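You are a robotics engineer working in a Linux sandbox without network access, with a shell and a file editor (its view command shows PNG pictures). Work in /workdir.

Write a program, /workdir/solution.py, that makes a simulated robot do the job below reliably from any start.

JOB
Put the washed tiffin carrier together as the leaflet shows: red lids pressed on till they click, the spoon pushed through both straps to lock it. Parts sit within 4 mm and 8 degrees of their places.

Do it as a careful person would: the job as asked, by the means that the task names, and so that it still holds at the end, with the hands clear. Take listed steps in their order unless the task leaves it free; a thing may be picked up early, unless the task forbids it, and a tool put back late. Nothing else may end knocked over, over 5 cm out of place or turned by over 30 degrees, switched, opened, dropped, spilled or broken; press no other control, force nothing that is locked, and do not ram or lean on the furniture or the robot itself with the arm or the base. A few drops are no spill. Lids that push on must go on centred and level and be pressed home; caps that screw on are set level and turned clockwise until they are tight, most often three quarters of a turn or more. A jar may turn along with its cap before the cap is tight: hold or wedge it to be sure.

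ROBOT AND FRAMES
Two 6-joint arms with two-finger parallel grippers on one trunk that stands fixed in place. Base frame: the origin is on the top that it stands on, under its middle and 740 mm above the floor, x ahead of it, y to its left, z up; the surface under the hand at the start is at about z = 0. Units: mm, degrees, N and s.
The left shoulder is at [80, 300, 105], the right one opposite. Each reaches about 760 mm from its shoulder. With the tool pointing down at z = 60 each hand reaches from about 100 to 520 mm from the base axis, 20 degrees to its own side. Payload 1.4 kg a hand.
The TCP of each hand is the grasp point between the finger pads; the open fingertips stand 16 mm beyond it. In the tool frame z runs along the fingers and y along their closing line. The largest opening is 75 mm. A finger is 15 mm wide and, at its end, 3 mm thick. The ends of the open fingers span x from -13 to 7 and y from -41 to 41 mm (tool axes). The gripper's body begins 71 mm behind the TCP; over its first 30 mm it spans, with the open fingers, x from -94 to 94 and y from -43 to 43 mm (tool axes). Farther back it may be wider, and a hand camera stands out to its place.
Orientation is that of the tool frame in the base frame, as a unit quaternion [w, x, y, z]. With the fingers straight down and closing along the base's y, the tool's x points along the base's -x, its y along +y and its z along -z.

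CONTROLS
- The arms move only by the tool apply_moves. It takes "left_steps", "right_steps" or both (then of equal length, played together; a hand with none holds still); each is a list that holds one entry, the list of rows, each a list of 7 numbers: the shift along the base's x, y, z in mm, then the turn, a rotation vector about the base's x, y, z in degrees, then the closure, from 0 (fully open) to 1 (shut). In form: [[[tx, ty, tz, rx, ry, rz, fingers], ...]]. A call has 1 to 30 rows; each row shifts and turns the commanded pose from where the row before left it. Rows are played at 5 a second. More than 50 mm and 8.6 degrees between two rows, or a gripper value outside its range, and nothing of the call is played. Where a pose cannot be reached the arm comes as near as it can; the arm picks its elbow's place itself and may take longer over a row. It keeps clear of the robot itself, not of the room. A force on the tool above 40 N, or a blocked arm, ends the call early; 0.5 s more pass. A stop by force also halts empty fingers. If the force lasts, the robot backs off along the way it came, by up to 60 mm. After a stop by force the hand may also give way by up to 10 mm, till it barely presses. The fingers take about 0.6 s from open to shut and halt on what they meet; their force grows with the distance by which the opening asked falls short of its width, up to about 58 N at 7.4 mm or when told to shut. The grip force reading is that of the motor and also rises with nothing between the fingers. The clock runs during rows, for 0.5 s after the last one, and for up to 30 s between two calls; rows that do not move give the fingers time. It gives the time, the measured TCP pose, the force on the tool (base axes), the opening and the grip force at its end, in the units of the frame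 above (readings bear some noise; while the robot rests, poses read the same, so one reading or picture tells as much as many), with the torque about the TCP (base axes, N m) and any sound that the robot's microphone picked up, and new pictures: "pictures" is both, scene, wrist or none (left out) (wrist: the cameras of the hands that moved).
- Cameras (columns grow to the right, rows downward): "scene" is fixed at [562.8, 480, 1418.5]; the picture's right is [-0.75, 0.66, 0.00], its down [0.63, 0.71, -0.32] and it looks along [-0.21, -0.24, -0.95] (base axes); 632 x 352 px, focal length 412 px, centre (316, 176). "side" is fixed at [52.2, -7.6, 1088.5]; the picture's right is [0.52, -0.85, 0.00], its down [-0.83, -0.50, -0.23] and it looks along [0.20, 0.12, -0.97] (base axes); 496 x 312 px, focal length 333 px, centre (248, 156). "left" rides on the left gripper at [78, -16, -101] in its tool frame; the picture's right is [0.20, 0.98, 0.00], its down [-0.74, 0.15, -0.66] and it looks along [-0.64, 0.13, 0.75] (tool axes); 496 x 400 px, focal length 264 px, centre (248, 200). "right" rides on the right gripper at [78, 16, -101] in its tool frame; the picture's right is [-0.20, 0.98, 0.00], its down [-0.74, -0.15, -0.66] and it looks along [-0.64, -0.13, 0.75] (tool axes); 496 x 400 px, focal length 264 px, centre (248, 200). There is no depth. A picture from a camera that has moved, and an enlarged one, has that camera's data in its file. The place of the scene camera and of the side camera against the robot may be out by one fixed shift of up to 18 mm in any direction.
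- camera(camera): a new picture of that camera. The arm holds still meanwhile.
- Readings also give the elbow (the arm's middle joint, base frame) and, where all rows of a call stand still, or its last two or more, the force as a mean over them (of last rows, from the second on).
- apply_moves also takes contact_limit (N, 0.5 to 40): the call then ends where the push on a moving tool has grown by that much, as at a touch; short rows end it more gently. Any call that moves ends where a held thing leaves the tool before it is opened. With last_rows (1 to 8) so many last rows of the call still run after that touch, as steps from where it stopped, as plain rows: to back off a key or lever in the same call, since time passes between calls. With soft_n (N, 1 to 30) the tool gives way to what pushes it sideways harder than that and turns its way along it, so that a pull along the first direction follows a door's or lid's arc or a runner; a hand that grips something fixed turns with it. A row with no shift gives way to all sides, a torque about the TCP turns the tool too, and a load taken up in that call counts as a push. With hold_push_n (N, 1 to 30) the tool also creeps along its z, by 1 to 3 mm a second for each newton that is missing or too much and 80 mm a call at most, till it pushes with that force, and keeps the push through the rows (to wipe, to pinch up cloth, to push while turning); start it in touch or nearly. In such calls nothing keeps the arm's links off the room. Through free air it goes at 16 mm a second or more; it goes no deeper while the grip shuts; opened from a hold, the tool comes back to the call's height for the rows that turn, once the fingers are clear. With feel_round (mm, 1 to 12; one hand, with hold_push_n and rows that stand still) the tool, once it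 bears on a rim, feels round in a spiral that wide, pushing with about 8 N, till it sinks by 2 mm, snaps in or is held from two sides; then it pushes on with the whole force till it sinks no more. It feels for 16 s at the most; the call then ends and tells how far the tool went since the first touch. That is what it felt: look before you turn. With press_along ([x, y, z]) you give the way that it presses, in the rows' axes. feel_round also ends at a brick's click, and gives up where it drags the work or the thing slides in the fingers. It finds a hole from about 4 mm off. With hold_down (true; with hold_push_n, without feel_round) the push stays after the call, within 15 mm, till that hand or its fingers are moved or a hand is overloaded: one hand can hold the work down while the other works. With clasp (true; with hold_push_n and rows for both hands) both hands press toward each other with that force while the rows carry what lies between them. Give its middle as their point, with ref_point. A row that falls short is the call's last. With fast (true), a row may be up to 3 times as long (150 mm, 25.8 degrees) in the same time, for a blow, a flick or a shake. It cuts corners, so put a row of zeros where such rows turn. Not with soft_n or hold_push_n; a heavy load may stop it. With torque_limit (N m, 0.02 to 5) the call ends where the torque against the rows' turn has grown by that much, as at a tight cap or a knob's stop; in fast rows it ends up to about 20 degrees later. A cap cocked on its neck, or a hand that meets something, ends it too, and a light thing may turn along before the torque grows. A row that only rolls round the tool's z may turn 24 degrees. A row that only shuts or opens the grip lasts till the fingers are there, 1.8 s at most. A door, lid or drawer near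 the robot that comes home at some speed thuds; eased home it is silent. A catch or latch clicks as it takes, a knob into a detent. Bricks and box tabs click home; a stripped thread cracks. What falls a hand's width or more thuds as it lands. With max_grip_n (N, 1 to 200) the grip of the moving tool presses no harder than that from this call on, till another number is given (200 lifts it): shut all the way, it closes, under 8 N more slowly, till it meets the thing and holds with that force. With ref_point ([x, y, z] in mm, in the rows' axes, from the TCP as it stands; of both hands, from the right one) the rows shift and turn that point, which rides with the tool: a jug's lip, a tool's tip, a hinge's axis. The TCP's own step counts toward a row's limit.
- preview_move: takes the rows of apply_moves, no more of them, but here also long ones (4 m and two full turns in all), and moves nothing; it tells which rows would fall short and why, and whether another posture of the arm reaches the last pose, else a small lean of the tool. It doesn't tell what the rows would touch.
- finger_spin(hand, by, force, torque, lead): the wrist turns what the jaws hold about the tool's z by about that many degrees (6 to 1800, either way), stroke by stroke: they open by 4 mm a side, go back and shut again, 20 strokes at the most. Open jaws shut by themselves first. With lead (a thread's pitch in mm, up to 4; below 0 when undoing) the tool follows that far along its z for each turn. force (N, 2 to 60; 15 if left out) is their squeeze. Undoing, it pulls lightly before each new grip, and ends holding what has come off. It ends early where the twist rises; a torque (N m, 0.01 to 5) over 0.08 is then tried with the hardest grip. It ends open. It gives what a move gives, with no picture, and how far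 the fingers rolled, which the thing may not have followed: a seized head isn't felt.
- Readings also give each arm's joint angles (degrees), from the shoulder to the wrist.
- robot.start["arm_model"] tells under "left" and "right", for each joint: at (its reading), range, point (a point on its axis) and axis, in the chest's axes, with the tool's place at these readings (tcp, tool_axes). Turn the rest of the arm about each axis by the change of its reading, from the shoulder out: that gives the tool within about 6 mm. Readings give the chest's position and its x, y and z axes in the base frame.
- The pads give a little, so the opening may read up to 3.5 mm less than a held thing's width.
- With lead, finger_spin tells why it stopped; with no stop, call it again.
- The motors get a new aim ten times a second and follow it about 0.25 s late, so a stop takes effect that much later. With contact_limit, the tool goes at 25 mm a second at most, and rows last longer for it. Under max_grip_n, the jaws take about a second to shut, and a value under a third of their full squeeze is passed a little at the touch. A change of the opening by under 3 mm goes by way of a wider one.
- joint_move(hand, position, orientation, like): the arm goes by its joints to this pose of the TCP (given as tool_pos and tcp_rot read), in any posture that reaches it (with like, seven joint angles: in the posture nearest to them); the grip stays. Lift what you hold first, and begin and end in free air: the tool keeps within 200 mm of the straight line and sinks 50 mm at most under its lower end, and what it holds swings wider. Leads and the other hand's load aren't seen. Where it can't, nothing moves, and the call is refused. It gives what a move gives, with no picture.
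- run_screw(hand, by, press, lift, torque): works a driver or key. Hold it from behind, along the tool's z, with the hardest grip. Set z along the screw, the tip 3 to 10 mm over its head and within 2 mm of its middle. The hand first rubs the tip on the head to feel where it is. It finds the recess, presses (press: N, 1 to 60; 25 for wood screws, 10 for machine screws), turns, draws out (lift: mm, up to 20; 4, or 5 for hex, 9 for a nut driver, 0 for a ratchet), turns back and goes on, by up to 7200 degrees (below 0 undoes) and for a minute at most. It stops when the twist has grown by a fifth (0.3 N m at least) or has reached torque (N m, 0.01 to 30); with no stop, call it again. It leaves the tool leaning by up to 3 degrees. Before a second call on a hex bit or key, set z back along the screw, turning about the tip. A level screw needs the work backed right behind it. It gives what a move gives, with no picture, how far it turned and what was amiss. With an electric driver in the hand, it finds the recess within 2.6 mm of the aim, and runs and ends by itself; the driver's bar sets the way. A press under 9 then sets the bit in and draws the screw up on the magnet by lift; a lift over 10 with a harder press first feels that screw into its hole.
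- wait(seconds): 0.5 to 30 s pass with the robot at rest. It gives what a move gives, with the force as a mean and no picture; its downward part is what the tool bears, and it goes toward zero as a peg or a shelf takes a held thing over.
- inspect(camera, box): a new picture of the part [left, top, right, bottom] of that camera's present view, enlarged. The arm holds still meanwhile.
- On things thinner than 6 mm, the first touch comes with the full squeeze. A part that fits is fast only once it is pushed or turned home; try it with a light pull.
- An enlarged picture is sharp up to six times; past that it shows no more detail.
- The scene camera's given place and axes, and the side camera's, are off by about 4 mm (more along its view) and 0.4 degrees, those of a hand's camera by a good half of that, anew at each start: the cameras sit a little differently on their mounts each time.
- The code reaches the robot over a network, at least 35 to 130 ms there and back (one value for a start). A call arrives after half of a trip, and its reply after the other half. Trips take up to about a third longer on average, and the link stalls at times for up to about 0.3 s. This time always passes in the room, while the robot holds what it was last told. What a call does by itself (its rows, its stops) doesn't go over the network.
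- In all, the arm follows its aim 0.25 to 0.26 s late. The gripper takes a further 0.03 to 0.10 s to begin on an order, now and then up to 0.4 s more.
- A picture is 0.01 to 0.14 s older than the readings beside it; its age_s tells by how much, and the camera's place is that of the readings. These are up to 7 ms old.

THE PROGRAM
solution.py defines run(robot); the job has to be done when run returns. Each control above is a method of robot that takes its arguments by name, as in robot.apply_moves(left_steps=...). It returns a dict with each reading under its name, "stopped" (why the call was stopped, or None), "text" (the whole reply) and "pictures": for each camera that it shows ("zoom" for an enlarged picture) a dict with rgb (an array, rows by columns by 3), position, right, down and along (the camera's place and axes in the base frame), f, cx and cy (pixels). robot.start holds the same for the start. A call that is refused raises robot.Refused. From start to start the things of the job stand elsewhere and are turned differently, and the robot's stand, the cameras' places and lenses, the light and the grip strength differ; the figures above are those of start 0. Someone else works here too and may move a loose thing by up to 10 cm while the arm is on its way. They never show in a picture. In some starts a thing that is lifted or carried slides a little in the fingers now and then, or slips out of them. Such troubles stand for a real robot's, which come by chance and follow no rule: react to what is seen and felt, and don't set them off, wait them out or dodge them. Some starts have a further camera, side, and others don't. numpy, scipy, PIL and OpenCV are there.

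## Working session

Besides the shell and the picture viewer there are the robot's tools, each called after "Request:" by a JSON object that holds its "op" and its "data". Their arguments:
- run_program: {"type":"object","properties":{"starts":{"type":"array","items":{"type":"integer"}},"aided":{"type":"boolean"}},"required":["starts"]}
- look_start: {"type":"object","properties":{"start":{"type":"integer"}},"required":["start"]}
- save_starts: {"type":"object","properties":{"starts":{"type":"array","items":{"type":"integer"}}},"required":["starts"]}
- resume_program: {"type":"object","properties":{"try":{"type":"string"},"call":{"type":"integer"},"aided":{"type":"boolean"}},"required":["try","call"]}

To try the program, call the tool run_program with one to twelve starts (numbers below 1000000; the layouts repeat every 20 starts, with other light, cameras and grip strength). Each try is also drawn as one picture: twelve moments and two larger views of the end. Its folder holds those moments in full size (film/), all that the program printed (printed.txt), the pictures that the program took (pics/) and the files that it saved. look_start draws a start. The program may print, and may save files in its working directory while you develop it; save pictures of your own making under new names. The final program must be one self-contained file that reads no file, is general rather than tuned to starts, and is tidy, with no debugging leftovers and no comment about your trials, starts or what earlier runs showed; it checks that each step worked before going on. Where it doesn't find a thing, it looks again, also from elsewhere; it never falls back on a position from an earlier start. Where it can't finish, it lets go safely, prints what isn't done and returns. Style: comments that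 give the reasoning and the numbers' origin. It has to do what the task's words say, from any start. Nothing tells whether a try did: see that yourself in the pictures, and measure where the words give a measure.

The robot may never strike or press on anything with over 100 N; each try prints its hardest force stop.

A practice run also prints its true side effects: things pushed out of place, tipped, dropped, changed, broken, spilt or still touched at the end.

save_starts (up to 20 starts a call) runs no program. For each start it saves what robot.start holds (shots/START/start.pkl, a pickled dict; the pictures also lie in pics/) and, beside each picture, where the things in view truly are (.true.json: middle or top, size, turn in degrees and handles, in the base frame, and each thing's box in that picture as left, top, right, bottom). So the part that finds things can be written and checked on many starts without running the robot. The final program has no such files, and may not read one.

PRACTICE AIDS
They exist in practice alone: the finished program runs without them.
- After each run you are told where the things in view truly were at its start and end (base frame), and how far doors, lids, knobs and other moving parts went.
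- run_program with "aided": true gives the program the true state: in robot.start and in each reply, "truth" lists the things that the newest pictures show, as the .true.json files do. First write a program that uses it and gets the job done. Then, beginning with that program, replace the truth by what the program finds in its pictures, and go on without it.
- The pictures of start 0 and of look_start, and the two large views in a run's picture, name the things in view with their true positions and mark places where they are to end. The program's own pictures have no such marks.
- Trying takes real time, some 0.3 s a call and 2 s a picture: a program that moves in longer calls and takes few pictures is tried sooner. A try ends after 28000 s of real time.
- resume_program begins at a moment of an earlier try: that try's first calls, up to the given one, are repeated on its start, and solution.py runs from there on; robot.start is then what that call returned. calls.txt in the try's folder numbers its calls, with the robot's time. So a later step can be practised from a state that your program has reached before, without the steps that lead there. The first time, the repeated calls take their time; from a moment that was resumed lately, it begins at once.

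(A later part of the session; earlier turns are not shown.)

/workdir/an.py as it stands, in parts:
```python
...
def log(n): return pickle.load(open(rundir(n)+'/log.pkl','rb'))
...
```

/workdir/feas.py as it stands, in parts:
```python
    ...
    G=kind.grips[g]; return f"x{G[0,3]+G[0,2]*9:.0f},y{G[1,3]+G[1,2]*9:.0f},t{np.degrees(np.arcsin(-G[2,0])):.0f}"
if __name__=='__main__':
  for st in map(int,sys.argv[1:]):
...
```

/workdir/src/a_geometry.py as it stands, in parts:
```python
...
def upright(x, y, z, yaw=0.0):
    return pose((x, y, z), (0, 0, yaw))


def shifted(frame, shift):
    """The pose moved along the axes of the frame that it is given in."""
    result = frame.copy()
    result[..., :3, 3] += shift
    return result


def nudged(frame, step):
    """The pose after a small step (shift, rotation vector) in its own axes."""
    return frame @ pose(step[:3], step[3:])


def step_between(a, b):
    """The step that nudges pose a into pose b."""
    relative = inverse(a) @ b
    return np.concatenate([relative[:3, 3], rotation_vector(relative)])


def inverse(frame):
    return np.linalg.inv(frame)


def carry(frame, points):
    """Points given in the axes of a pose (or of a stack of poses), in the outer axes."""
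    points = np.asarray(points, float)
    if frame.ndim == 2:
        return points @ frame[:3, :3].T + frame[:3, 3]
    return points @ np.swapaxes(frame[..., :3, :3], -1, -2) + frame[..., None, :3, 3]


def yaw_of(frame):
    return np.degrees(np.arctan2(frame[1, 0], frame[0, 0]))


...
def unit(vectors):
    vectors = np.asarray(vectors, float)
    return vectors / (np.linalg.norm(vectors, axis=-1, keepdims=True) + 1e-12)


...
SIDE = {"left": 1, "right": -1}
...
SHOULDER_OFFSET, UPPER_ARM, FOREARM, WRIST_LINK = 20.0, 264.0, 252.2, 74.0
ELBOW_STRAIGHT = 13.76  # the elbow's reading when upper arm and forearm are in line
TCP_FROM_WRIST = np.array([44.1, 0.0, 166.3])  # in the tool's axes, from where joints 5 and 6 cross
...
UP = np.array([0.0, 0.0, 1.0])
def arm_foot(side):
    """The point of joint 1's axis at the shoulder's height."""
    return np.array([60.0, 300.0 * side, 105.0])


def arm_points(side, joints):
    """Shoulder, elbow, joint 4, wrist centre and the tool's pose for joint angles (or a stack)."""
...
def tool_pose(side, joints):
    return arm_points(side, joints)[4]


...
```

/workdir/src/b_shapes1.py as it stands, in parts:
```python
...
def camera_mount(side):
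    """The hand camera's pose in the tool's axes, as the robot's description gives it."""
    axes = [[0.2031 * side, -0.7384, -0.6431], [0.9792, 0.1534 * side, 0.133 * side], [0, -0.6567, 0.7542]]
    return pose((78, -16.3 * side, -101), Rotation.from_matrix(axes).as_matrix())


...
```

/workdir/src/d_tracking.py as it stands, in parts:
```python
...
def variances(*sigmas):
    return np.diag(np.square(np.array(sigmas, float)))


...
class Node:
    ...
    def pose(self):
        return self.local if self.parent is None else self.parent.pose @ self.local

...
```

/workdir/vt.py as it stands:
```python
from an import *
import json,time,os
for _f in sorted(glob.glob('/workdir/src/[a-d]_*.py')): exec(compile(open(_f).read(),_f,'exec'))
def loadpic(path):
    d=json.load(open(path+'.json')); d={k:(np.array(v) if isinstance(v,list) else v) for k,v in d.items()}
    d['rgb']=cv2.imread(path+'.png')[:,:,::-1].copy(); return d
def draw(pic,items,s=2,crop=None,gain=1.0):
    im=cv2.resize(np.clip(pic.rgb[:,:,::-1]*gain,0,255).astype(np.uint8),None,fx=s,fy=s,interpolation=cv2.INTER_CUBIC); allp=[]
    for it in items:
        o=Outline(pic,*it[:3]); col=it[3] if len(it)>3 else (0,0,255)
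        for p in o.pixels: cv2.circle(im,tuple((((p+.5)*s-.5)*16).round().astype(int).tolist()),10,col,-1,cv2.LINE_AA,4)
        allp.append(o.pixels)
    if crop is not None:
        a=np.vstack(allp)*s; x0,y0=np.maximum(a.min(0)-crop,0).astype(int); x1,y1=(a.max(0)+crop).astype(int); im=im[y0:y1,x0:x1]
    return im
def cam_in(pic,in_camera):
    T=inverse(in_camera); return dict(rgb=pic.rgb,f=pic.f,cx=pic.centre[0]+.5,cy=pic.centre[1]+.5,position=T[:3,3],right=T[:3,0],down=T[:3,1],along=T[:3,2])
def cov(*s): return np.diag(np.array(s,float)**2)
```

```bash
cd /workdir && cut -c1-210 runs/011_start3/log.txt | grep -v "low corner" | awk 'NR<=140' | sed 's/  */ /g' | grep -E "NO|left|right|^\[[0-9]+ [0-9]+s\] [a-z]" | head -70; python3 - <<'E'
import pickle
f=open('/workdir/runs/011_start3/sees.pkl','rb'); R=[]
while True:
    try: R.append(pickle.load(f))
    except EOFError: break
print(len(R), R[0].keys())
E
```

```text
[4 9s] see 4 frame: OK [(0.74, 1, 686)] [ 4.63 0.49 1.02 0.91 -1.6 -3.68] sd [12.63 8.59 9.66 1.46 3.75 5.46] own [ 0.29 -0.72 0. 0.01 0. -2.67] 0.2s
[4 9s] see 4 red lid: OK [(0.87, 16, 132)] [-14.68 1.03 -2.45 0.13 -0.73 -0.15] sd [7.47 9.27 0.76 0.18 0.29 1.73] own [-13.01 0.63 -0.15 0.01 -0.03 -0. ] 0.1s
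[7 12s] see 7 frame: OK [(0.76, 13, 722)] [-2.74 -1.19 -0.16 -0.58 0.41 -0.2 ] sd [1.12 2.03 0.84 0.29 0.37 0.34] own [ 0.28 -0.5 0.02 0. 0.03 0.44] 0.2s
[7 12s] see 7 red lid: OK [(0.92, 8, 132)] [-0.52 0.15 -1.66 0.08 -0.34 -0.54] sd [1.08 0.66 0.62 0.16 0.2 0.76] own [-0.21 -1.72 -0.1 0.01 -0.01 -0. ] 0.0s
[10 15s] see 10 frame: OK [(0.75, 5, 681)] [ 0.45 1.01 -0.86 0.1 0.04 -0.08] sd [0.67 0.72 0.61 0.18 0.17 0.26] own [-0.14 0.23 0. 0. 0.01 -0.34] 0.2s
[10 15s] see 10 red lid: OK [(0.86, 3, 132)] [-1.34 -0.41 -0.69 0.05 -0.15 -0.07] sd [0.78 0.48 0.54 0.16 0.18 0.61] own [-1.22 -0.62 -0.09 0.01 -0.01 -0. ] 0.0s
[13 18s] see 13 frame: OK [(0.73, 3, 679)] [-0.2 0.14 -0.13 -0.05 0.13 -0.07] sd [0.24 0.33 0.31 0.12 0.1 0.19] own [-0.13 0.15 -0.01 0. 0. -0.24] 0.1s
[13 18s] see 13 red lid: OK [(0.88, 6, 132)] [-0.85 -0.15 -1.01 0.04 -0.18 -0.07] sd [0.69 0.3 0.41 0.15 0.15 0.6 ] own [-1.15 -0.45 -0.11 0. -0. -0. ] 0.0s
[16 22s] see 16 frame: OK [(0.73, 3, 650)] [-0.34 0.72 0.23 -0.02 -0.05 -0.04] sd [0.75 0.5 0.47 0.15 0.13 0.18] own [-0.2 0.31 0.01 0. -0.01 0.08] 0.2s
[20 36s] see 20 two-well tin: OK [(0.78, 2, 528)] [-5.45 5.12 0.43 0.19 0.19 -0.36] sd [6.99 7.09 0.7 0.3 0.28 5.04] own [-4.39 4.04 0.03 0.02 0.02 -0.41] 0.2s
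[23 40s] see 23 two-well tin: OK [(0.8, 21, 475)] [ 4.22 14.41 2.21 0.61 0.34 2.88] sd [6.97 7.2 0.6 0.27 0.22 5.03] own [ 3.85 11.1 0.2 0.05 0.07 2.53] 0.2s
[26 47s] see 26 deep tin: OK [(0.83, 7, 410)] [-5.01 -0.44 -0.17 0.56 -0.13 -1.43] sd [6.95 6.9 0.73 0.24 0.2 5.03] own [-4.4 -1.07 -0.04 0.1 -0.05 -1.16] 0.2s
[29 51s] see 29 frame: OK [(0.75, 2, 649)] [-0.64 0.22 0.16 -0.07 -0.05 -0.06] sd [0.68 0.62 0.51 0.16 0.15 0.21] own [-0.26 0.06 0.01 -0.01 -0.01 0.03] 0.2s
[32 55s] see 32 two-well tin: OK [(0.76, 6, 516)] [ 1.13 1.39 -0.41 0.12 -0.2 0.12] sd [0.8 0.8 0.54 0.2 0.17 0.24] own [ 0.52 0.46 -0. 0.02 -0.05 0.19] 0.2s
[32 55s] see 32 deep tin: OK [(0.75, 23, 430)] [-3.96 1.48 -0.9 0.06 0.22 0.38] sd [0.95 0.78 0.46 0.17 0.15 0.25] own [-2.19 0.23 -0.18 0.07 0.04 -0.12] 0.1s
[32 55s] see 32 knobbed lid: OK [(0.89, 2, 246)] [-0.99 -1.9 0.42 0.21 0.09 0.1 ] sd [6.88 7.02 0.5 0.14 0.16 0.48] own [-0.62 -1.53 0.03 0.08 0.02 -0. ] 0.1s
[35 59s] see 35 two-well tin: OK [(0.79, 25, 486)] [-1.89 1.31 1.55 0.36 0.37 -0.24] sd [0.72 0.68 0.48 0.17 0.17 0.26] own [ 0.01 1.62 0.17 0.07 0.11 -0.39] 0.2s
[38 63s] see 38 deep tin: OK [(0.67, 14, 589)] [-1.05 -1.69 0.22 -0.03 -0.07 0.42] sd [0.74 0.7 0.68 0.17 0.16 0.22] own [-0.15 -0.87 0.08 -0.01 0. 0.14] 0.2s
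[38 63s] see 38 knobbed lid: OK [(0.95, 4, 260)] [ 0.02 1.17 -0.44 0.15 -0.02 -0.08] sd [0.45 0.64 0.49 0.16 0.16 0.44] own [ 0.02 0.49 -0.09 0.04 0.02 0. ] 0.1s
[41 68s] see 41 frame: OK [(0.72, 1, 654)] [-0.53 -0.18 0.23 -0. -0.02 -0.06] sd [0.61 0.58 0.51 0.15 0.14 0.2 ] own [-0.07 -0.12 0.01 0. -0. 0. ] 0.2s
[44 72s] see 44 two-well tin: OK [(0.78, 4, 490)] [-0.07 0.92 -0.44 0.13 -0.07 0.01] sd [0.55 0.53 0.46 0.16 0.16 0.19] own [-0.19 0.11 -0.04 0.02 -0.01 0.01] 0.2s
[44 72s] see 44 deep tin: OK [(0.71, 4, 338)] [-0.12 0.28 -0.7 -0.13 0. 0.05] sd [0.45 0.38 0.4 0.14 0.14 0.16] own [ 0.04 0.16 -0.1 -0. -0.02 0.02] 0.1s
[44 72s] see 44 knobbed lid: OK [(0.86, 2, 179)] [-0.08 -0.35 -0.06 0.11 -0.04 0.06] sd [0.32 0.41 0.44 0.13 0.14 0.43] own [-0.02 -0.11 -0.01 0.04 -0.01 -0. ] 0.1s
[47 75s] see 47 two-well tin: OK [(0.77, 6, 516)] [-0.87 0.1 0.42 0.03 0.05 0.35] sd [0.56 0.56 0.45 0.15 0.15 0.2 ] own [-0.25 0.49 0.05 0.01 0.02 0.16] 0.2s
[47 75s] see 47 knobbed lid: OK [(0.86, 15, 241)] [-0.2 1.28 1.46 0.33 0. 0.1 ] sd [0.59 0.59 0.41 0.14 0.14 0.43] own [-0.2 0.39 0.16 0.02 0.03 -0. ] 0.1s
[50 79s] see 50 deep tin: OK [(0.72, 2, 605)] [ 0.44 -0.01 0. 0.12 -0.15 0.02] sd [0.62 0.61 0.47 0.16 0.16 0.16] own [ 0.12 -0.07 -0.01 0.03 -0.02 -0.02] 0.2s
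[50 79s] see 50 knobbed lid: OK [(0.94, 0, 282)] [ 0.08 0.07 -0.13 0.05 0.03 -0. ] sd [0.29 0.48 0.42 0.14 0.14 0.43] own [ 0.02 -0.01 -0.02 0.01 0.02 -0. ] 0.1s
[53 84s] see 53 frame: OK [(0.73, 1, 656)] [-0.29 0.32 -0.02 0.04 -0.04 -0.02] sd [0.58 0.56 0.48 0.15 0.14 0.19] own [-0.11 -0.01 0. 0.01 -0. 0.01] 0.2s
[56 92s] see 56 two-well tin: OK [(0.77, 1, 490)] [ 0.18 -0.12 -0.15 0.12 0.06 0. ] sd [0.53 0.53 0.44 0.16 0.16 0.17] own [ 0.11 0.02 -0.01 0.03 0.02 0.01] 0.2s
[56 92s] see 56 two-well tin: OK [(0.72, 3, 351)] [ 0.53 0.09 -0.38 -0.01 -0. 0.08] sd [0.45 0.45 0.41 0.14 0.14 0.16] own [ 0.23 -0.49 -0.06 0. 0.02 0.16] 0.1s
[56 92s] left [-0.04 -0.04 -0.72 1.18 -0.66 2.13 -0.63 0.02 -1.34] [0.39 0.09 0.22 0.22 0.06 0.16 1.92 1.94 0.32]
[60 103s] see 60 frame: OK [(0.82, 3, 674)] [10.2 18.93 16.33 2. -2.73 0.22] sd [10.58 23.4 17.63 3.02 2.63 2.27] own [ 0.92 -0.56 0.01 -0. 0. 0.14] 0.2s
[60 103s] see 60 red lid: NO [(0.98, 53, 131)] [ 6.33 -1.92 -2.25 0.01 -0.51 0.87] sd [0.9 1.49 1.05 0.23 0.3 0.62] own [-0. -0. 0. 0. -0. -0.] 0.0s
[63 106s] see 63 frame: OK [(0.84, 12, 664)] [-5.43 -4.73 -8.18 -1.41 0.43 -0.01] sd [1.93 2.36 3.24 0.54 0.38 0.48] own [-0.54 0.22 0.01 0.01 0.03 0.16] 0.2s
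[63 106s] see 63 red lid: NO [(0.94, 47, 108)] [ 6.64 -0.87 -0.37 0. 0.02 0.12] sd [1.02 1.14 0.68 0.21 0.18 0.33] own [ 0. 0. 0. 0. -0. -0.] 0.0s
[66 110s] see 66 frame: OK [(0.83, 6, 617)] [0.5 1.29 1.68 0.15 0.1 0.09] sd [0.93 0.85 1. 0.22 0.17 0.41] own [0.21 0.4 0.01 0.01 0.02 0.08] 0.2s
[66 110s] see 66 two-well tin: OK [(0.81, 14, 346)] [-2.7 -0.83 1.57 0.26 0.33 0.57] sd [1.05 0.63 0.65 0.15 0.18 0.29] own [ 0.03 0.15 0.09 -0.01 0.01 0.22] 0.1s
[66 110s] see 66 deep tin: OK [(0.84, 1, 318)] [ 0.29 0.03 0.11 -0.05 -0.08 -0.06] sd [0.7 0.4 0.45 0.12 0.14 0.18] own [ 0.04 -0.05 0.01 -0.02 -0.02 -0.03] 0.1s
[69 115s] see 69 frame: OK [(0.83, 4, 634)] [ 1.39 0.48 0.72 -0.02 0.05 -0.11] sd [0.99 1.05 0.89 0.26 0.19 0.22] own [ 0.16 0.01 0.01 -0.01 0.01 0.03] 0.2s
[69 115s] see 69 red lid: NO [(0.95, 67, 132)] [ 5.27 -1.95 -0.38 0.15 -0.18 0.23] sd [0.68 0.55 0.59 0.16 0.18 0.28] own [ 0. 0. -0. 0. 0. 0.] 0.0s
[72 119s] see 72 frame: OK [(0.85, 5, 605)] [ 1.13 0.39 -0.43 0.2 -0.01 -0.21] sd [0.72 0.68 0.62 0.17 0.16 0.2 ] own [-0.18 0.02 0.01 0.02 0.01 -0.11] 0.2s
[75 124s] see 75 long divider: OK [(0.75, 1, 211)] [-0.85 -2.25 -0.46 0.04 -0.12 2.8 ] sd [6.78 6.84 0.59 0.19 0.18 5.01] own [-0.93 -2.08 -0.04 0.01 -0.03 2.8 ] 0.1s
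[75 124s] see 75 pot: OK [(0.75, 25, 189)] [ 4.66 -16.39 -2.47 -0.5 -0.07 -0.12] sd [6.74 6.84 0.58 0.18 0.17 0.29] own [ 4.63 -14.53 -0.25 -0.06 -0.04 0. ] 0.1s
[75 124s] see 75 pot: OK [(0.83, 23, 189)] [ 8.83 0.01 -2.26 0.18 0.4 0.03] sd [6.88 6.73 0.51 0.16 0.17 0.28] own [ 7.75 -1.13 -0.32 -0.04 0.1 0. ] 0.1s
[75 124s] see 75 pot: OK [(0.9, 13, 170)] [-1.05 -8.42 -1.32 -0.04 0.06 -0. ] sd [6.82 6.71 0.4 0.15 0.16 0.28] own [-1.29 -8.27 -0.34 -0.05 0.07 0. ] 0.1s
[75 124s] see 75 short divider: OK [(0.69, 4, 192)] [ 2.87 4.56 -0.67 0.17 -0.14 -0.05] sd [6.69 6.74 0.37 0.15 0.14 5.01] own [ 2.59 4.05 -0.14 0.03 -0.04 -0.09] 0.1s
[78 127s] see 78 short divider: OK [(0.74, 5, 200)] [-1.22 -0.36 -0.91 0.01 -0.06 0.21] sd [0.96 0.61 0.52 0.17 0.17 0.21] own [-0.95 -0.05 -0.14 0.01 -0.01 0.13] 0.1s
[78 127s] see 78 pot: OK [(0.83, 17, 189)] [-1.14 1.48 -1.8 -0.42 0.07 0.13] sd [0.64 1.08 0.48 0.16 0.15 0.27] own [-0.56 1.86 -0.23 -0.05 0.01 0. ] 0.0s
[78 127s] see 78 pot: OK [(0.82, 5, 183)] [ 1.46 0.29 -0.5 0.06 0.13 0.05] sd [0.78 0.44 0.42 0.15 0.15 0.27] own [ 1.08 0.05 -0.11 0.01 0.04 0. ] 0.0s
[78 127s] see 78 pot: OK [(0.94, 5, 189)] [ 0.54 -0.28 0.33 -0.08 -0.01 0.09] sd [0.52 0.36 0.34 0.14 0.14 0.26] own [ 0.06 -0.05 0.07 -0. -0.01 0. ] 0.1s
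[78 127s] see 78 long divider: NO [(0.69, 43, 218)] [ 3.63 -0. 0.27 0.03 0.01 -0.89] sd [0.71 0.54 0.33 0.14 0.14 0.25] own [ 0. 0. 0. -0. -0. -0.] 0.0s
[81 133s] see 81 handle: OK [(0.78, 5, 383)] [ 0.34 6.32 -1.09 0.08 -0.17 -0.76] sd [6.86 6.7 0.63 0.2 0.2 5.01] own [ 0.04 5.95 -0.12 0.03 -0.05 -0.76] 0.1s
[81 133s] see 81 pot: NO [(0.86, 59, 139)] [-6.11 -0.87 -3.11 -0.37 0.8 0.18] sd [0.93 0.97 0.57 0.18 0.18 0.27] own [-0. -0. 0. 0. -0. -0.] 0.0s
[84 139s] see 84 frame: OK [(0.81, 10, 629)] [-1.02 1.04 1.3 0.08 0.13 0.11] sd [0.65 0.67 0.55 0.16 0.15 0.19] own [ 0.16 -0.07 0.04 -0.01 0.01 0.06] 0.2s
[87 144s] see 87 long divider: OK [(0.68, 11, 211)] [-0.88 0.12 -1.5 0.22 0.14 0.07] sd [0.94 0.76 0.52 0.17 0.17 0.29] own [-0.82 0.15 -0.19 0.07 0.05 0.1 ] 0.1s
[87 144s] see 87 pot: NO [(0.86, 56, 188)] [ 0.91 -0.04 -2.79 -0.56 0.07 -0.16] sd [0.51 0.81 0.39 0.16 0.16 0.26] own [-0. 0. 0. -0. -0. 0.] 0.1s
[87 144s] see 87 pot: NO [(0.9, 45, 139)] [-1.96 -1.62 -1.92 0.27 0.47 -0.27] sd [0.7 0.49 0.44 0.15 0.16 0.26] own [ 0. 0. 0. 0. -0. -0.] 0.0s
[87 144s] see 87 short divider: OK [(0.81, 22, 122)] [ 0.62 0.01 -1.36 0.37 -0.17 -0.04] sd [0.57 0.4 0.36 0.16 0.15 0.19] own [ 0.24 0.26 -0.17 0.05 -0.07 -0.04] 0.0s
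[87 144s] see 87 flat lid: OK [(0.9, 20, 221)] [ 4.21 3.62 -1.88 -0.2 -0.51 -0.05] sd [6.67 6.67 0.44 0.16 0.16 0.26] own [ 3.93 3.45 -0.29 -0.07 -0.09 -0. ] 0.1s
[90 151s] see 90 short divider: OK [(0.94, 24, 184)] [-0.91 -3.25 -0.15 -0.71 0.06 0.36] sd [0.75 0.75 0.54 0.2 0.2 0.18] own [-0.3 -0.68 0.01 -0.09 0.02 0.11] 0.1s
[90 151s] see 90 long divider: NO [(0.53, 18, 150)] [ 1.36 -1.47 -0.19 -0.41 -0.04 -0.36] sd [0.73 0.38 0.55 0.17 0.19 0.2 ] own [ 0. 0. 0. -0. -0. 0.] 0.0s
[93 155s] see 93 handle: OK [(0.75, 18, 396)] [-0.68 -1.17 -0.69 0.07 -0.65 0.14] sd [0.78 0.82 0.75 0.21 0.2 0.26] own [-0.82 -0.63 -0.04 0.02 -0.13 -0.07] 0.1s
[96 161s] see 96 frame: OK [(0.83, 16, 614)] [-0.61 1.04 1.79 0.23 0.21 -0.15] sd [0.61 0.6 0.52 0.16 0.14 0.18] own [ 0.08 -0.13 0.07 -0.01 0.02 -0.03] 0.2s
[96 161s] see 96 red lid: NO [(0.98, 83, 131)] [ 5.22 -2.07 0.56 0.15 -0.11 0.31] sd [0.63 0.5 0.42 0.14 0.15 0.25] own [ 0. -0. 0. 0. 0. 0.] 0.0s
[99 166s] see 99 long divider: NO [(0.1, 1, 164)] [ 0.54 -0.14 0.11 -0. -0. -0.07] sd [0.8 0.64 0.53 0.17 0.17 0.22] own [ 0. 0. 0. 0. -0. -0.] 0.1s
[99 166s] see 99 pot: NO [(0.87, 48, 162)] [ 3.08 -2.96 -3.01 -0.72 0.04 -0.21] sd [0.77 0.88 0.62 0.18 0.17 0.26] own [-0. 0. 0. -0. -0. 0.] 0.0s
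[99 166s] see 99 pot: NO [(0.9, 44, 176)] [-3.59 -3.22 -1.94 0.07 0.54 -0.37] sd [0.82 0.73 0.66 0.17 0.17 0.26] own [ 0. 0. 0. -0. 0. -0.] 0.0s
[99 166s] see 99 pot: OK [(0.91, 30, 189)] [-2.14 -2.54 -0.97 -0.05 0.49 -0.2 ] sd [0.66 0.65 0.56 0.17 0.17 0.26] own [-0.21 -0.75 0.02 0. 0.1 -0. ] 0.0s
[99 166s] see 99 short divider: OK [(0.82, 6, 186)] [ 0.07 0.94 -0.73 0.15 -0.15 0.05] sd [0.43 0.46 0.34 0.15 0.15 0.15] own [-0.12 0.22 -0.11 0.02 -0.03 0.02] 0.0s
[102 170s] see 102 short divider: OK [(0.81, 2, 199)] [ 0.55 0.32 -0.09 0.12 -0.11 0.07] sd [0.63 0.66 0.5 0.17 0.17 0.16] own [ 0.09 0.03 -0.01 0.02 -0.01 0.04] 0.1s
79 dict_keys(['n', 'cam', 'joints', 'part', 'pose', 'info', 'kind', 'guess', 'doubt', 'found', 'ok', 'f', 'centre', 'blockers', 'pixels', 'matched'])
```

```bash
cd /workdir && cat > batch.py <<'E'
from vt import *
import sys
from scipy.optimize import least_squares
def load(run):
    f=open(f'/workdir/runs/{run}/sees.pkl','rb'); R=[]
    while True:
        try: R.append(pickle.load(f))
        except EOFError: return R
FLOOR=variances(0.15,0.15,0.15,0.06,0.06,0.06)
def prep(R,skip=('long divider',)):
    O=[]
    for r in R:
        if r['found'] is None or r['matched'].mean()<.66 or r['kind'] in skip or r['cam'] not in SIDE: continue
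        P=np.linalg.inv(r['doubt']+FLOOR); I=r['info']; b=(I+P)@step_between(r['guess'],r['found'])
        w,V=np.linalg.eigh(I); ok=w>1e-3; z=V[:,ok]@((V[:,ok].T@b)/w[ok])
        S=np.sqrt(1/(1/w[ok]+.1**2))[:,None]*V[:,ok].T
        O.append(dict(r,z=z,S=S))
    return O
def fit(O,flex=False,scale=False,home=None,verbose=True):
    parts=sorted({o['part'] for o in O}); kinds=sorted({o['kind'] for o in O}); P0={o['part']:o['pose'] for o in O}
    P0={k:upright(v[0,3],v[1,3],0 if v[2,3]<2 else 4,yaw_of(v)) for k,v in P0.items()}
    sig=np.concatenate([np.tile([.5,.5,.5,3.5,1.3,2.5,3,3,3,1.3,1.3,2.8,.2,.2,.2]+[1 if flex else 1e-4]*3,2),np.tile([10,10,5],len(parts)),[.01 if scale else 1e-7]*len(kinds)])
    hq=np.array([0,25,72.7,82.5,89.5,.7])
    def res(x,detail=False):
        v=x*sig; out=[x]; D=[]
        for o in O:
            side=SIDE[o['cam']]; a=v[:18] if side==1 else v[18:36]; q=o['joints'][o['cam']]
            sh,el,kn,wr,T=arm_points(side,q); out_=unit((wr-arm_foot(side))*[1,1,0]); m=carry(T,(-44,0,-110))
            lever=np.array([(m-sh)@out_+.8*(el-sh)@out_,(m-el)@out_,(m-kn)@out_])/np.array([400,250,120])
            dq=a[:6].copy(); dq[1:4]+=a[15:18]*lever
            T=shifted(tool_pose(side,q+dq),a[6:9]+tool_pose(side,hq)[:3,3]-tool_pose(side,hq+a[:6])[:3,3])
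            C=nudged(T@camera_mount(side),a[9:15]); k=36+3*parts.index(o['part'])
            X=inverse(C)@P0[o['part']]@upright(v[k],v[k+1],0,v[k+2]); s=v[36+3*len(parts)+kinds.index(o['kind'])]
            X=shifted(X,s*carry(X,(0,0,15)))
            d=step_between(o['guess'],X)-o['z']; out.append(o['S']@d); D.append((o,o['S']@d,d))
        return D if detail else np.concatenate(out)
    r=least_squares(res,np.zeros(len(sig)),loss='soft_l1',f_scale=3); v=r.x*sig
    D=res(r.x,True); chi=np.array([(e**2).sum() for _,e,_ in D])
    print('flex',flex,'scale',scale,'cost',round(r.cost),'median chi2',np.median(chi).round(1),'mean',chi.mean().round(1))
    if verbose:
        print(' L',v[:18]);print(' R',v[18:36]);print(' scale%',dict(zip(kinds,(v[-len(kinds):]*100).round(2).tolist())))
        print(' chi2 by kind',{k:np.mean([c for (o,_,_),c in zip(D,chi) if o['kind']==k]).round(1).item() for k in kinds})
    return D,v
if __name__=='__main__':
    O=prep(load(sys.argv[1])); print(len(O))
    for flex,scale in ((0,0),(1,0),(0,1),(1,1)): D,v=fit(O,flex,scale)
    for o,e,d in D:
        if (e**2).sum()>20: print(o['n'],o['cam'],o['kind'],round((e**2).sum()),d)
E
time python3 batch.py 011_start3; time python3 batch.py 010_start4
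```

```text
72
flex 0 scale 0 cost 1555 median chi2 32.5 mean 81.7
 L [-0.36 -0.06 -0.73  1.33 -0.66  1.83 -0.24  3.13 -1.85 -1.12  0.15 -4.21 -0.28  0.08  0.14  0.    0.    0.  ]
 R [-0.47  0.29  0.65  2.16 -2.14  0.7   1.02 -3.3   1.72 -0.95 -0.29 -6.09 -0.01 -0.26 -0.16  0.    0.    0.  ]
 scale% {'deep tin': 0.0, 'flat lid': 0.0, 'frame': -0.0, 'handle': 0.0, 'knobbed lid': -0.0, 'pot': 0.0, 'red lid': 0.0, 'short divider': 0.0, 'two-well tin': -0.0}
 chi2 by kind {'deep tin': 55.5, 'flat lid': 13.6, 'frame': 192.8, 'handle': 29.2, 'knobbed lid': 22.5, 'pot': 59.6, 'red lid': 83.0, 'short divider': 18.9, 'two-well tin': 57.5}
flex 1 scale 0 cost 1513 median chi2 36.1 mean 76.3
 L [-0.51 -0.11 -1.64  1.23 -0.63  1.76  1.21  3.83  2.88 -0.8  -0.8  -3.14 -0.23 -0.    0.06  0.04  0.85  0.08]
 R [-0.52 -0.08 -0.23  2.42 -2.14  0.62  1.36 -3.72  5.16 -0.82  0.44 -5.92  0.11 -0.27 -0.18  0.22  0.66 -0.27]
 scale% {'deep tin': 0.0, 'flat lid': 0.0, 'frame': -0.0, 'handle': -0.0, 'knobbed lid': -0.0, 'pot': 0.0, 'red lid': 0.0, 'short divider': 0.0, 'two-well tin': -0.0}
 chi2 by kind {'deep tin': 62.5, 'flat lid': 29.7, 'frame': 172.5, 'handle': 30.7, 'knobbed lid': 16.3, 'pot': 60.9, 'red lid': 77.9, 'short divider': 21.7, 'two-well tin': 44.9}
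flex 0 scale 1 cost 1213 median chi2 26.8 mean 60.2
 L [-0.27  0.19 -0.66  1.08 -0.7   1.67 -0.46  3.49 -1.75 -0.95  0.41 -4.93 -0.19  0.04  0.1   0.    0.    0.  ]
 R [-0.42  0.28  0.86  2.1  -2.16  0.73  1.69 -3.54  1.29 -0.57 -0.83 -4.33 -0.04 -0.27 -0.2   0.    0.    0.  ]
 scale% {'deep tin': 0.07, 'flat lid': 1.54, 'frame': -0.84, 'handle': 1.12, 'knobbed lid': -0.3, 'pot': 3.55, 'red lid': 2.64, 'short divider': 1.29, 'two-well tin': -0.72}
 chi2 by kind {'deep tin': 23.3, 'flat lid': 16.8, 'frame': 133.1, 'handle': 20.0, 'knobbed lid': 20.9, 'pot': 67.1, 'red lid': 43.4, 'short divider': 26.0, 'two-well tin': 34.4}
flex 1 scale 1 cost 1171 median chi2 24.5 mean 56.8
 L [-0.38 -0.   -1.06  0.95 -0.65  1.62  0.71  3.31  1.65 -0.76 -0.41 -3.66 -0.18 -0.02  0.04  0.17  0.5   0.3 ]
 R [-0.42 -0.37  0.55  2.3  -2.16  0.69  1.69 -3.01  3.87 -0.34 -0.08 -3.96  0.08 -0.3  -0.23  0.31  0.36 -0.14]
 scale% {'deep tin': 0.64, 'flat lid': 2.54, 'frame': -0.56, 'handle': 1.3, 'knobbed lid': 0.16, 'pot': 3.76, 'red lid': 2.88, 'short divider': 1.6, 'two-well tin': -0.37}
 chi2 by kind {'deep tin': 21.6, 'flat lid': 28.8, 'frame': 119.1, 'handle': 18.6, 'knobbed lid': 11.6, 'pot': 69.6, 'red lid': 43.1, 'short divider': 34.6, 'two-well tin': 25.9}
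4 left frame 20 [-0.88  0.39 -0.02  0.17  0.14 -0.15]
4 left red lid 25 [14.34  3.81  7.15  0.37 -1.25 -0.22]
7 left frame 41 [ 0.91  0.79  0.06  0.42 -0.42 -0.02]
7 left red lid 65 [ 7.96  0.36  6.7  -0.3  -1.6   0.63]
13 left red lid 54 [14.46  3.52  9.02  0.11 -1.09  0.71]
23 left two-well tin 23 [ 0.03  0.44 -0.62  0.25 -0.53  0.09]
26 left deep tin 29 [-1.54 -0.04  0.78 -0.49 -0.04  0.29]
35 left two-well tin 46 [ 0.36  0.23 -0.82 -0.19 -0.72  0.08]
38 left deep tin 24 [ 0.77  0.36 -0.46  0.13 -0.13 -0.25]
47 left knobbed lid 40 [ 0.23  1.17 -1.99 -0.42 -0.17 -0.13]
56 left two-well tin 24 [-0.49 -0.15  0.4  -0.32 -0.28 -0.01]
56 left two-well tin 43 [ 0.52 -2.54  1.28 -0.13 -0.7  -0.69]
60 right frame 71 [-0.67  1.02 -1.24 -0.03 -0.75 -0.91]
63 right red lid 62 [-0.37 -1.18 -0.2  -0.13  1.33  0.78]
66 right frame 143 [ 1.45  1.43 -1.87  0.38 -0.48 -0.01]
66 right two-well tin 57 [ 1.    0.93 -1.55  0.27 -0.65 -0.21]
66 right deep tin 57 [-4.33  3.31 -2.4   0.22 -0.17  0.27]
69 right frame 504 [-1.46  2.47 -3.21 -0.12 -0.96 -0.57]
69 right red lid 85 [ 0.8   0.09 -0.91 -0.47  1.09  0.73]
72 right frame 199 [ 1.15  1.66 -2.06  0.04 -0.57 -0.01]
75 right pot 44 [-3.56  8.04 -1.65  1.45  0.46  1.4 ]
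75 right pot 66 [ 1.87  1.42 -0.59  0.08 -1.67  1.72]
75 right pot 38 [ 1.98  1.44 -1.53  0.03 -1.15  0.83]
78 right short divider 40 [ 3.52 -3.29  4.83  1.38 -2.06 -2.07]
78 right pot 35 [ 1.19 -4.72  2.97  1.15 -0.73  1.59]
78 right pot 30 [-4.65 -0.03  2.36 -0.3  -1.15  1.65]
78 right pot 22 [ 3.34 -0.16 -2.41 -0.04 -0.21  0.74]
81 right handle 22 [ 0.03 -1.04  0.77  0.3  -0.11  0.14]
81 right pot 418 [ 6.88  0.31 -4.27  0.42 -0.58  0.87]
84 right frame 142 [ 0.87  0.52 -2.04 -0.05 -0.87 -0.48]
87 right pot 56 [ 0.46 -1.13  1.49  0.93 -0.42  1.31]
87 right pot 51 [ 1.52 -0.14  0.17 -0.68 -1.17  1.5 ]
87 right flat lid 24 [-0.02  0.5   0.53  0.47  0.34  0.87]
90 right short divider 50 [ 3.43  0.22 -9.86  1.73 -3.32 -0.31]
96 right frame 286 [-0.28  1.1  -2.52 -0.07 -1.06 -0.16]
99 right pot 28 [-1.39 -3.58  1.68  1.22 -0.94  1.29]
99 right pot 40 [ 1.83 -1.42  0.47 -1.22 -1.77  1.48]
99 right pot 41 [ 4.93 -3.1  -1.32 -0.55 -1.64  0.62]
102 right pot 63 [ 1.82 -0.61  0.25 -0.37 -0.76  1.45]
102 right pot 22 [ 2.52 -4.3  -2.77 -1.34 -1.61  0.79]
102 right handle 22 [-0.83  3.23 -2.11 -0.03  0.67  0.25]
108 right frame 413 [ 2.82  0.41 -1.84 -0.06 -0.52 -0.11]
111 right pot 88 [-0.63 -1.36  0.89  0.84 -0.19  1.35]
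111 right short divider 107 [14.17  0.79  7.27 -1.45 -0.64  0.36]
111 right flat lid 34 [ 0.13 -1.02  0.07  0.52  0.22  0.9 ]
real	3m12.623s
user	3m18.819s
sys	0m0.068s
Traceback (most recent call last):
  File "/workdir/batch.py", line 45, in <module>
    O=prep(load(sys.argv[1])); print(len(O))
  File "/workdir/batch.py", line 13, in prep
    if r['found'] is None or r['matched'].mean()<.66 or r['kind'] in skip or r['cam'] not in SIDE: continue
                                                                             ~^^^^^^^
KeyError: 'cam'

real	0m0.450s
user	0m0.667s
sys	0m0.076s
```

```bash
cd /workdir && cat > batch.py <<'E'
from vt import *
import sys
def load(run):
    f=open(f'/workdir/runs/{run}/sees.pkl','rb'); R=[]
    while True:
        try: R.append(pickle.load(f))
        except EOFError: return R
FLOOR=variances(0.15,0.15,0.15,0.06,0.06,0.06)
def prep(R,skip=('long divider',)):
    O=[]
    for r in R:
        if r['found'] is None or r['matched'].mean()<.66 or r['kind'] in skip or r['cam'] not in SIDE: continue
        P=np.linalg.inv(r['doubt']+FLOOR); I=r['info']; b=(I+P)@step_between(r['guess'],r['found'])
        w,V=np.linalg.eigh(I); ok=w>1e-3; z=V[:,ok]@((V[:,ok].T@b)/w[ok])
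        S=np.sqrt(1/(1/w[ok]+.1**2))[:,None]*V[:,ok].T
        O.append(dict(r,z=z,S=S))
    return O
hq=np.array([0,25,72.7,82.5,89.5,.7])
def chain(side,q,e):
    "e: 7x6 small errors before each joint and at the tool"
    T=pose(arm_foot(side))@pose(e[0,:3],e[0,3:])@pose(turn=(0,0,-side*q[0]))@pose((20,0,0))
    T=T@pose(e[1,:3],e[1,3:])@pose(turn=(0,q[1],0))@pose((0,0,UPPER_ARM))
    T=T@pose(e[2,:3],e[2,3:])@pose(turn=(0,q[2]-ELBOW_STRAIGHT,0))@pose((0,0,FOREARM))
    T=T@pose(e[3,:3],e[3,3:])@pose(turn=(0,q[3]+ELBOW_STRAIGHT,0))@pose((0,0,WRIST_LINK))
    T=T@pose(e[4,:3],e[4,3:])@pose(turn=(-side*(q[4]-90),0,0))
    T=T@pose(e[5,:3],e[5,3:])@pose(turn=(0,0,-side*q[5]))@pose(TCP_FROM_WRIST)
    return T
GROUPS=dict(off=[.5,.5,.5,3.5,1.3,2.5],shift=[3,3,3],cam=[1.3,1.3,2.8,.2,.2,.2],flex=[1,1,1],tilt=[.5,.5],gain=[.02]*6,length=[2,2,2],skew=[.4]*8,lens=[.01],roll=[1,1])
def fit(O,use,scale=False,verbose=True):
    parts=sorted({o['part'] for o in O}); kinds=sorted({o['kind'] for o in O}); P0={o['part']:o['pose'] for o in O}
    P0={k:upright(v[0,3],v[1,3],0 if v[2,3]<2 else 4,yaw_of(v)) for k,v in P0.items()}
    sl={};n=0
    for g in use: sl[g]=slice(n,n+len(GROUPS[g])); n+=len(GROUPS[g])
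    sig=np.concatenate([np.tile(np.concatenate([GROUPS[g] for g in use]),2),np.tile([10,10,5],len(parts)),[.01 if scale else 1e-7]*len(kinds)])
    def model(o,a,p,s):
        g={k:(a[sl[k]] if k in sl else np.zeros(len(v))) for k,v in GROUPS.items()}
        side=SIDE[o['cam']]; q=o['joints'][o['cam']]; dq=g['off']+g['gain']*(q-hq)
        if 'flex' in sl or 'roll' in sl:
            sh,el,kn,wr,T=arm_points(side,q); out_=unit((wr-arm_foot(side))*[1,1,0]); m=carry(T,(-44,0,-110))
            dq[1:4]+=g['flex']*np.array([(m-sh)@out_+.8*(el-sh)@out_,(m-el)@out_,(m-kn)@out_])/np.array([400,250,120])
            dq[4:]+=g['roll']*np.array([(m-wr)@np.cross(UP,out_)/60,T[2,1]])
        e=np.zeros((7,6)); e[0,3:5]=g['tilt']; e[2:5,2]=g['length']; e[1,3],e[2,3],e[2,5],e[3,3],e[3,5],e[4,5],e[5,4]=g['skew'][:7]
        T=shifted(chain(side,q+dq,e),g['shift']+tool_pose(side,hq)[:3,3]-tool_pose(side,hq+g['off'])[:3,3])
        X=inverse(nudged(T@camera_mount(side),g['cam']))@P0[o['part']]@upright(p[0],p[1],0,p[2])
        c=carry(X,(0,0,15)); X=shifted(X,s*c+g['lens']*c*UP)
        return step_between(o['guess'],X)-o['z']
    x=np.zeros(len(sig)); J=None
    for it in range(12):
        v=x*sig; H=np.eye(len(x)); b=-x.copy(); D=[]; cost=x@x; Js=[]
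        for i,o in enumerate(O):
            k=2*n+3*parts.index(o['part']); idx=np.r_[np.arange(n)+(n if o['cam']=='right' else 0),k,k+1,k+2,2*n+3*len(parts)+kinds.index(o['kind'])]
            f=lambda u: model(o,u[:n],u[n:n+3],u[-1]); d=f(v[idx])
            j=np.stack([(f(v[idx]+.01*sig[idx]*np.eye(len(idx))[m])-d)/.01 for m in range(len(idx))],1) if it in (0,3) else J[i]; Js.append(j)
            e=o['S']@d; A=o['S']@j; c=e@e; w=1/(1+c/20) if it>1 else 1; cost+=20*np.log(1+c/20)
            H[np.ix_(idx,idx)]+=w*A.T@A; b[idx]-=w*A.T@e; D.append((o,e,d))
        J=Js; x+=np.linalg.solve(H,b)
    chi=np.array([(e**2).sum() for _,e,_ in D]); v=x*sig
    print(use[3:],'scale',scale,'cost',round(cost),'median chi2',np.median(chi).round(1),'mean',chi.mean().round(1))
    if verbose:
        for a in (v[:n],v[n:2*n]): print('   ',*[f'{g}{a[sl[g]]*(100 if g in ("gain","lens") else 1)}' for g in use])
        if scale: print('    scale%',dict(zip(kinds,(v[-len(kinds):]*100).round(2).tolist())))
    return D,v
if __name__=='__main__':
    q=np.array([10,20,70,60,80,30.]); print(np.abs(chain(1,q,np.zeros((7,6)))-tool_pose(1,q)).max(),np.abs(chain(-1,q,np.zeros((7,6)))-tool_pose(-1,q)).max())
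    O=prep(load(sys.argv[1])); print(len(O)); B=['off','shift','cam']
    for use in ([],['tilt'],['gain'],['length'],['skew'],['lens'],['flex','roll']): D,v=fit(O,B+use,True)
E
time python3 batch.py 011_start3
```

```text
1.1368683772161603e-13 1.1368683772161603e-13
72
[] scale True cost 1479 median chi2 20.9 mean 72.7
    off[-0.31  0.15 -0.76  1.22 -0.73  1.77] shift[-0.49  3.57 -2.36] cam[-1.11  1.04 -4.89 -0.17  0.08  0.15]
    off[-0.44  0.07  0.71  2.24 -2.16  0.81] shift[ 1.28 -3.85  1.48] cam[-0.47 -1.24 -4.13 -0.11 -0.26 -0.22]
    scale% {'deep tin': 0.3, 'flat lid': 1.0, 'frame': -0.69, 'handle': 1.18, 'knobbed lid': -0.13, 'pot': 2.85, 'red lid': 2.29, 'short divider': 1.47, 'two-well tin': -0.48}
['tilt'] scale True cost 847 median chi2 12.4 mean 17.6
    off[-0.22  0.4  -1.04  1.55 -0.43  1.95] shift[-0.66  1.19 -4.44] cam[-1.09  1.11 -3.84 -0.08  0.09  0.14] tilt[-0.28 -0.49]
    off[-0.54  0.95  0.41  2.38 -2.24  0.53] shift[ 1.09 -1.87 -5.17] cam[-1.65  0.15 -6.54  0.02 -0.07  0.05] tilt[ 0.09 -1.07]
    scale% {'deep tin': 0.39, 'flat lid': -0.78, 'frame': -0.36, 'handle': 0.15, 'knobbed lid': -0.04, 'pot': 0.98, 'red lid': 2.58, 'short divider': 0.39, 'two-well tin': 0.04}
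['gain'] scale True cost 1355 median chi2 18.0 mean 60.3
    off[-0.52  0.51 -2.03  1.93 -0.58  1.77] shift[ 1.16  3.44 -0.82] cam[-0.76  0.22 -5.28 -0.02  0.03  0.08] gain[ 0.6   1.08  1.15 -0.55  0.7   0.16]
    off[-0.35 -0.37  1.3   1.97 -2.18  0.5 ] shift[ 0.32 -3.79  1.5 ] cam[-1.61 -1.54 -4.9  -0.27 -0.09  0.01] gain[-0.18 -0.8  -1.17 -0.95 -0.45 -0.1 ]
    scale% {'deep tin': -0.29, 'flat lid': 0.29, 'frame': -1.21, 'handle': 0.92, 'knobbed lid': -0.84, 'pot': 2.44, 'red lid': 2.66, 'short divider': 1.25, 'two-well tin': -1.17}
['length'] scale True cost 1332 median chi2 16.9 mean 66.7
    off[-0.22  0.25 -0.66  0.97 -0.59  1.74] shift[-1.75  2.12 -3.97] cam[-0.96 -2.08 -4.07 -0.15  0.07  0.13] length[ 4.22  3.38 -2.08]
    off[-0.55 -0.07  0.7   2.26 -2.18  0.78] shift[ 3.19 -2.15  0.98] cam[-1.23  0.91 -6.84 -0.14 -0.19 -0.09] length[-2.23 -3.95  0.09]
    scale% {'deep tin': -0.72, 'flat lid': 0.21, 'frame': -1.51, 'handle': 1.3, 'knobbed lid': -1.36, 'pot': 2.39, 'red lid': 2.73, 'short divider': 1.18, 'two-well tin': -1.49}
['skew'] scale True cost 1385 median chi2 20.0 mean 60.7
    off[-0.01  0.16 -0.97  1.3   0.01  1.88] shift[-1.19  3.55 -1.55] cam[-0.92  0.95 -4.6   0.03  0.05  0.11] skew[-0.33  0.13  0.48  0.11 -0.49  0.18 -0.11  0.  ]
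    off[-0.36  0.03  0.99  2.13 -2.17  0.58] shift[ 1.36 -4.58  4.33] cam[-1.2  -3.17 -4.33 -0.03 -0.16 -0.08] skew[-0.26  0.03 -0.17 -0.27  0.15  0.16 -0.26  0.  ]
    scale% {'deep tin': 0.23, 'flat lid': 0.44, 'frame': -1.09, 'handle': 0.65, 'knobbed lid': -0.59, 'pot': 2.2, 'red lid': 2.17, 'short divider': 1.06, 'two-well tin': -0.67}
['lens'] scale True cost 1463 median chi2 20.3 mean 73.4
    off[-0.38  0.14 -0.62  1.07 -0.75  1.69] shift[-0.34  3.74 -1.93] cam[-1.08  0.71 -2.18 -0.15  0.06  0.12] lens[1.23]
    off[-0.47  0.09  0.71  2.23 -2.18  0.81] shift[ 1.19 -4.    1.3 ] cam[-0.35 -1.24 -3.52 -0.15 -0.27 -0.23] lens[0.28]
    scale% {'deep tin': 0.13, 'flat lid': 0.92, 'frame': -0.8, 'handle': 1.21, 'knobbed lid': -0.3, 'pot': 2.84, 'red lid': 2.23, 'short divider': 1.53, 'two-well tin': -0.43}
['flex', 'roll'] scale True cost 1423 median chi2 20.6 mean 70.1
    off[-0.47 -0.01 -1.03  1.   -0.59  1.63] shift[ 0.4   4.66 -0.73] cam[-0.8   1.36 -4.88 -0.05 -0.01  0.05] flex[0.21 0.42 0.08] roll[ 0.5  -0.06]
    off[-0.56 -0.09  0.2   2.27 -2.19  0.67] shift[ 1.42 -4.8   5.41] cam[-0.59 -2.68 -3.3  -0.23 -0.22 -0.18] flex[0.09 0.4  0.13] roll[ 0.39 -0.87]
    scale% {'deep tin': 0.88, 'flat lid': 1.18, 'frame': -0.61, 'handle': 0.86, 'knobbed lid': 0.32, 'pot': 2.54, 'red lid': 2.2, 'short divider': 1.38, 'two-well tin': -0.19}
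real	0m13.806s
user	0m14.054s
sys	0m0.048s
```

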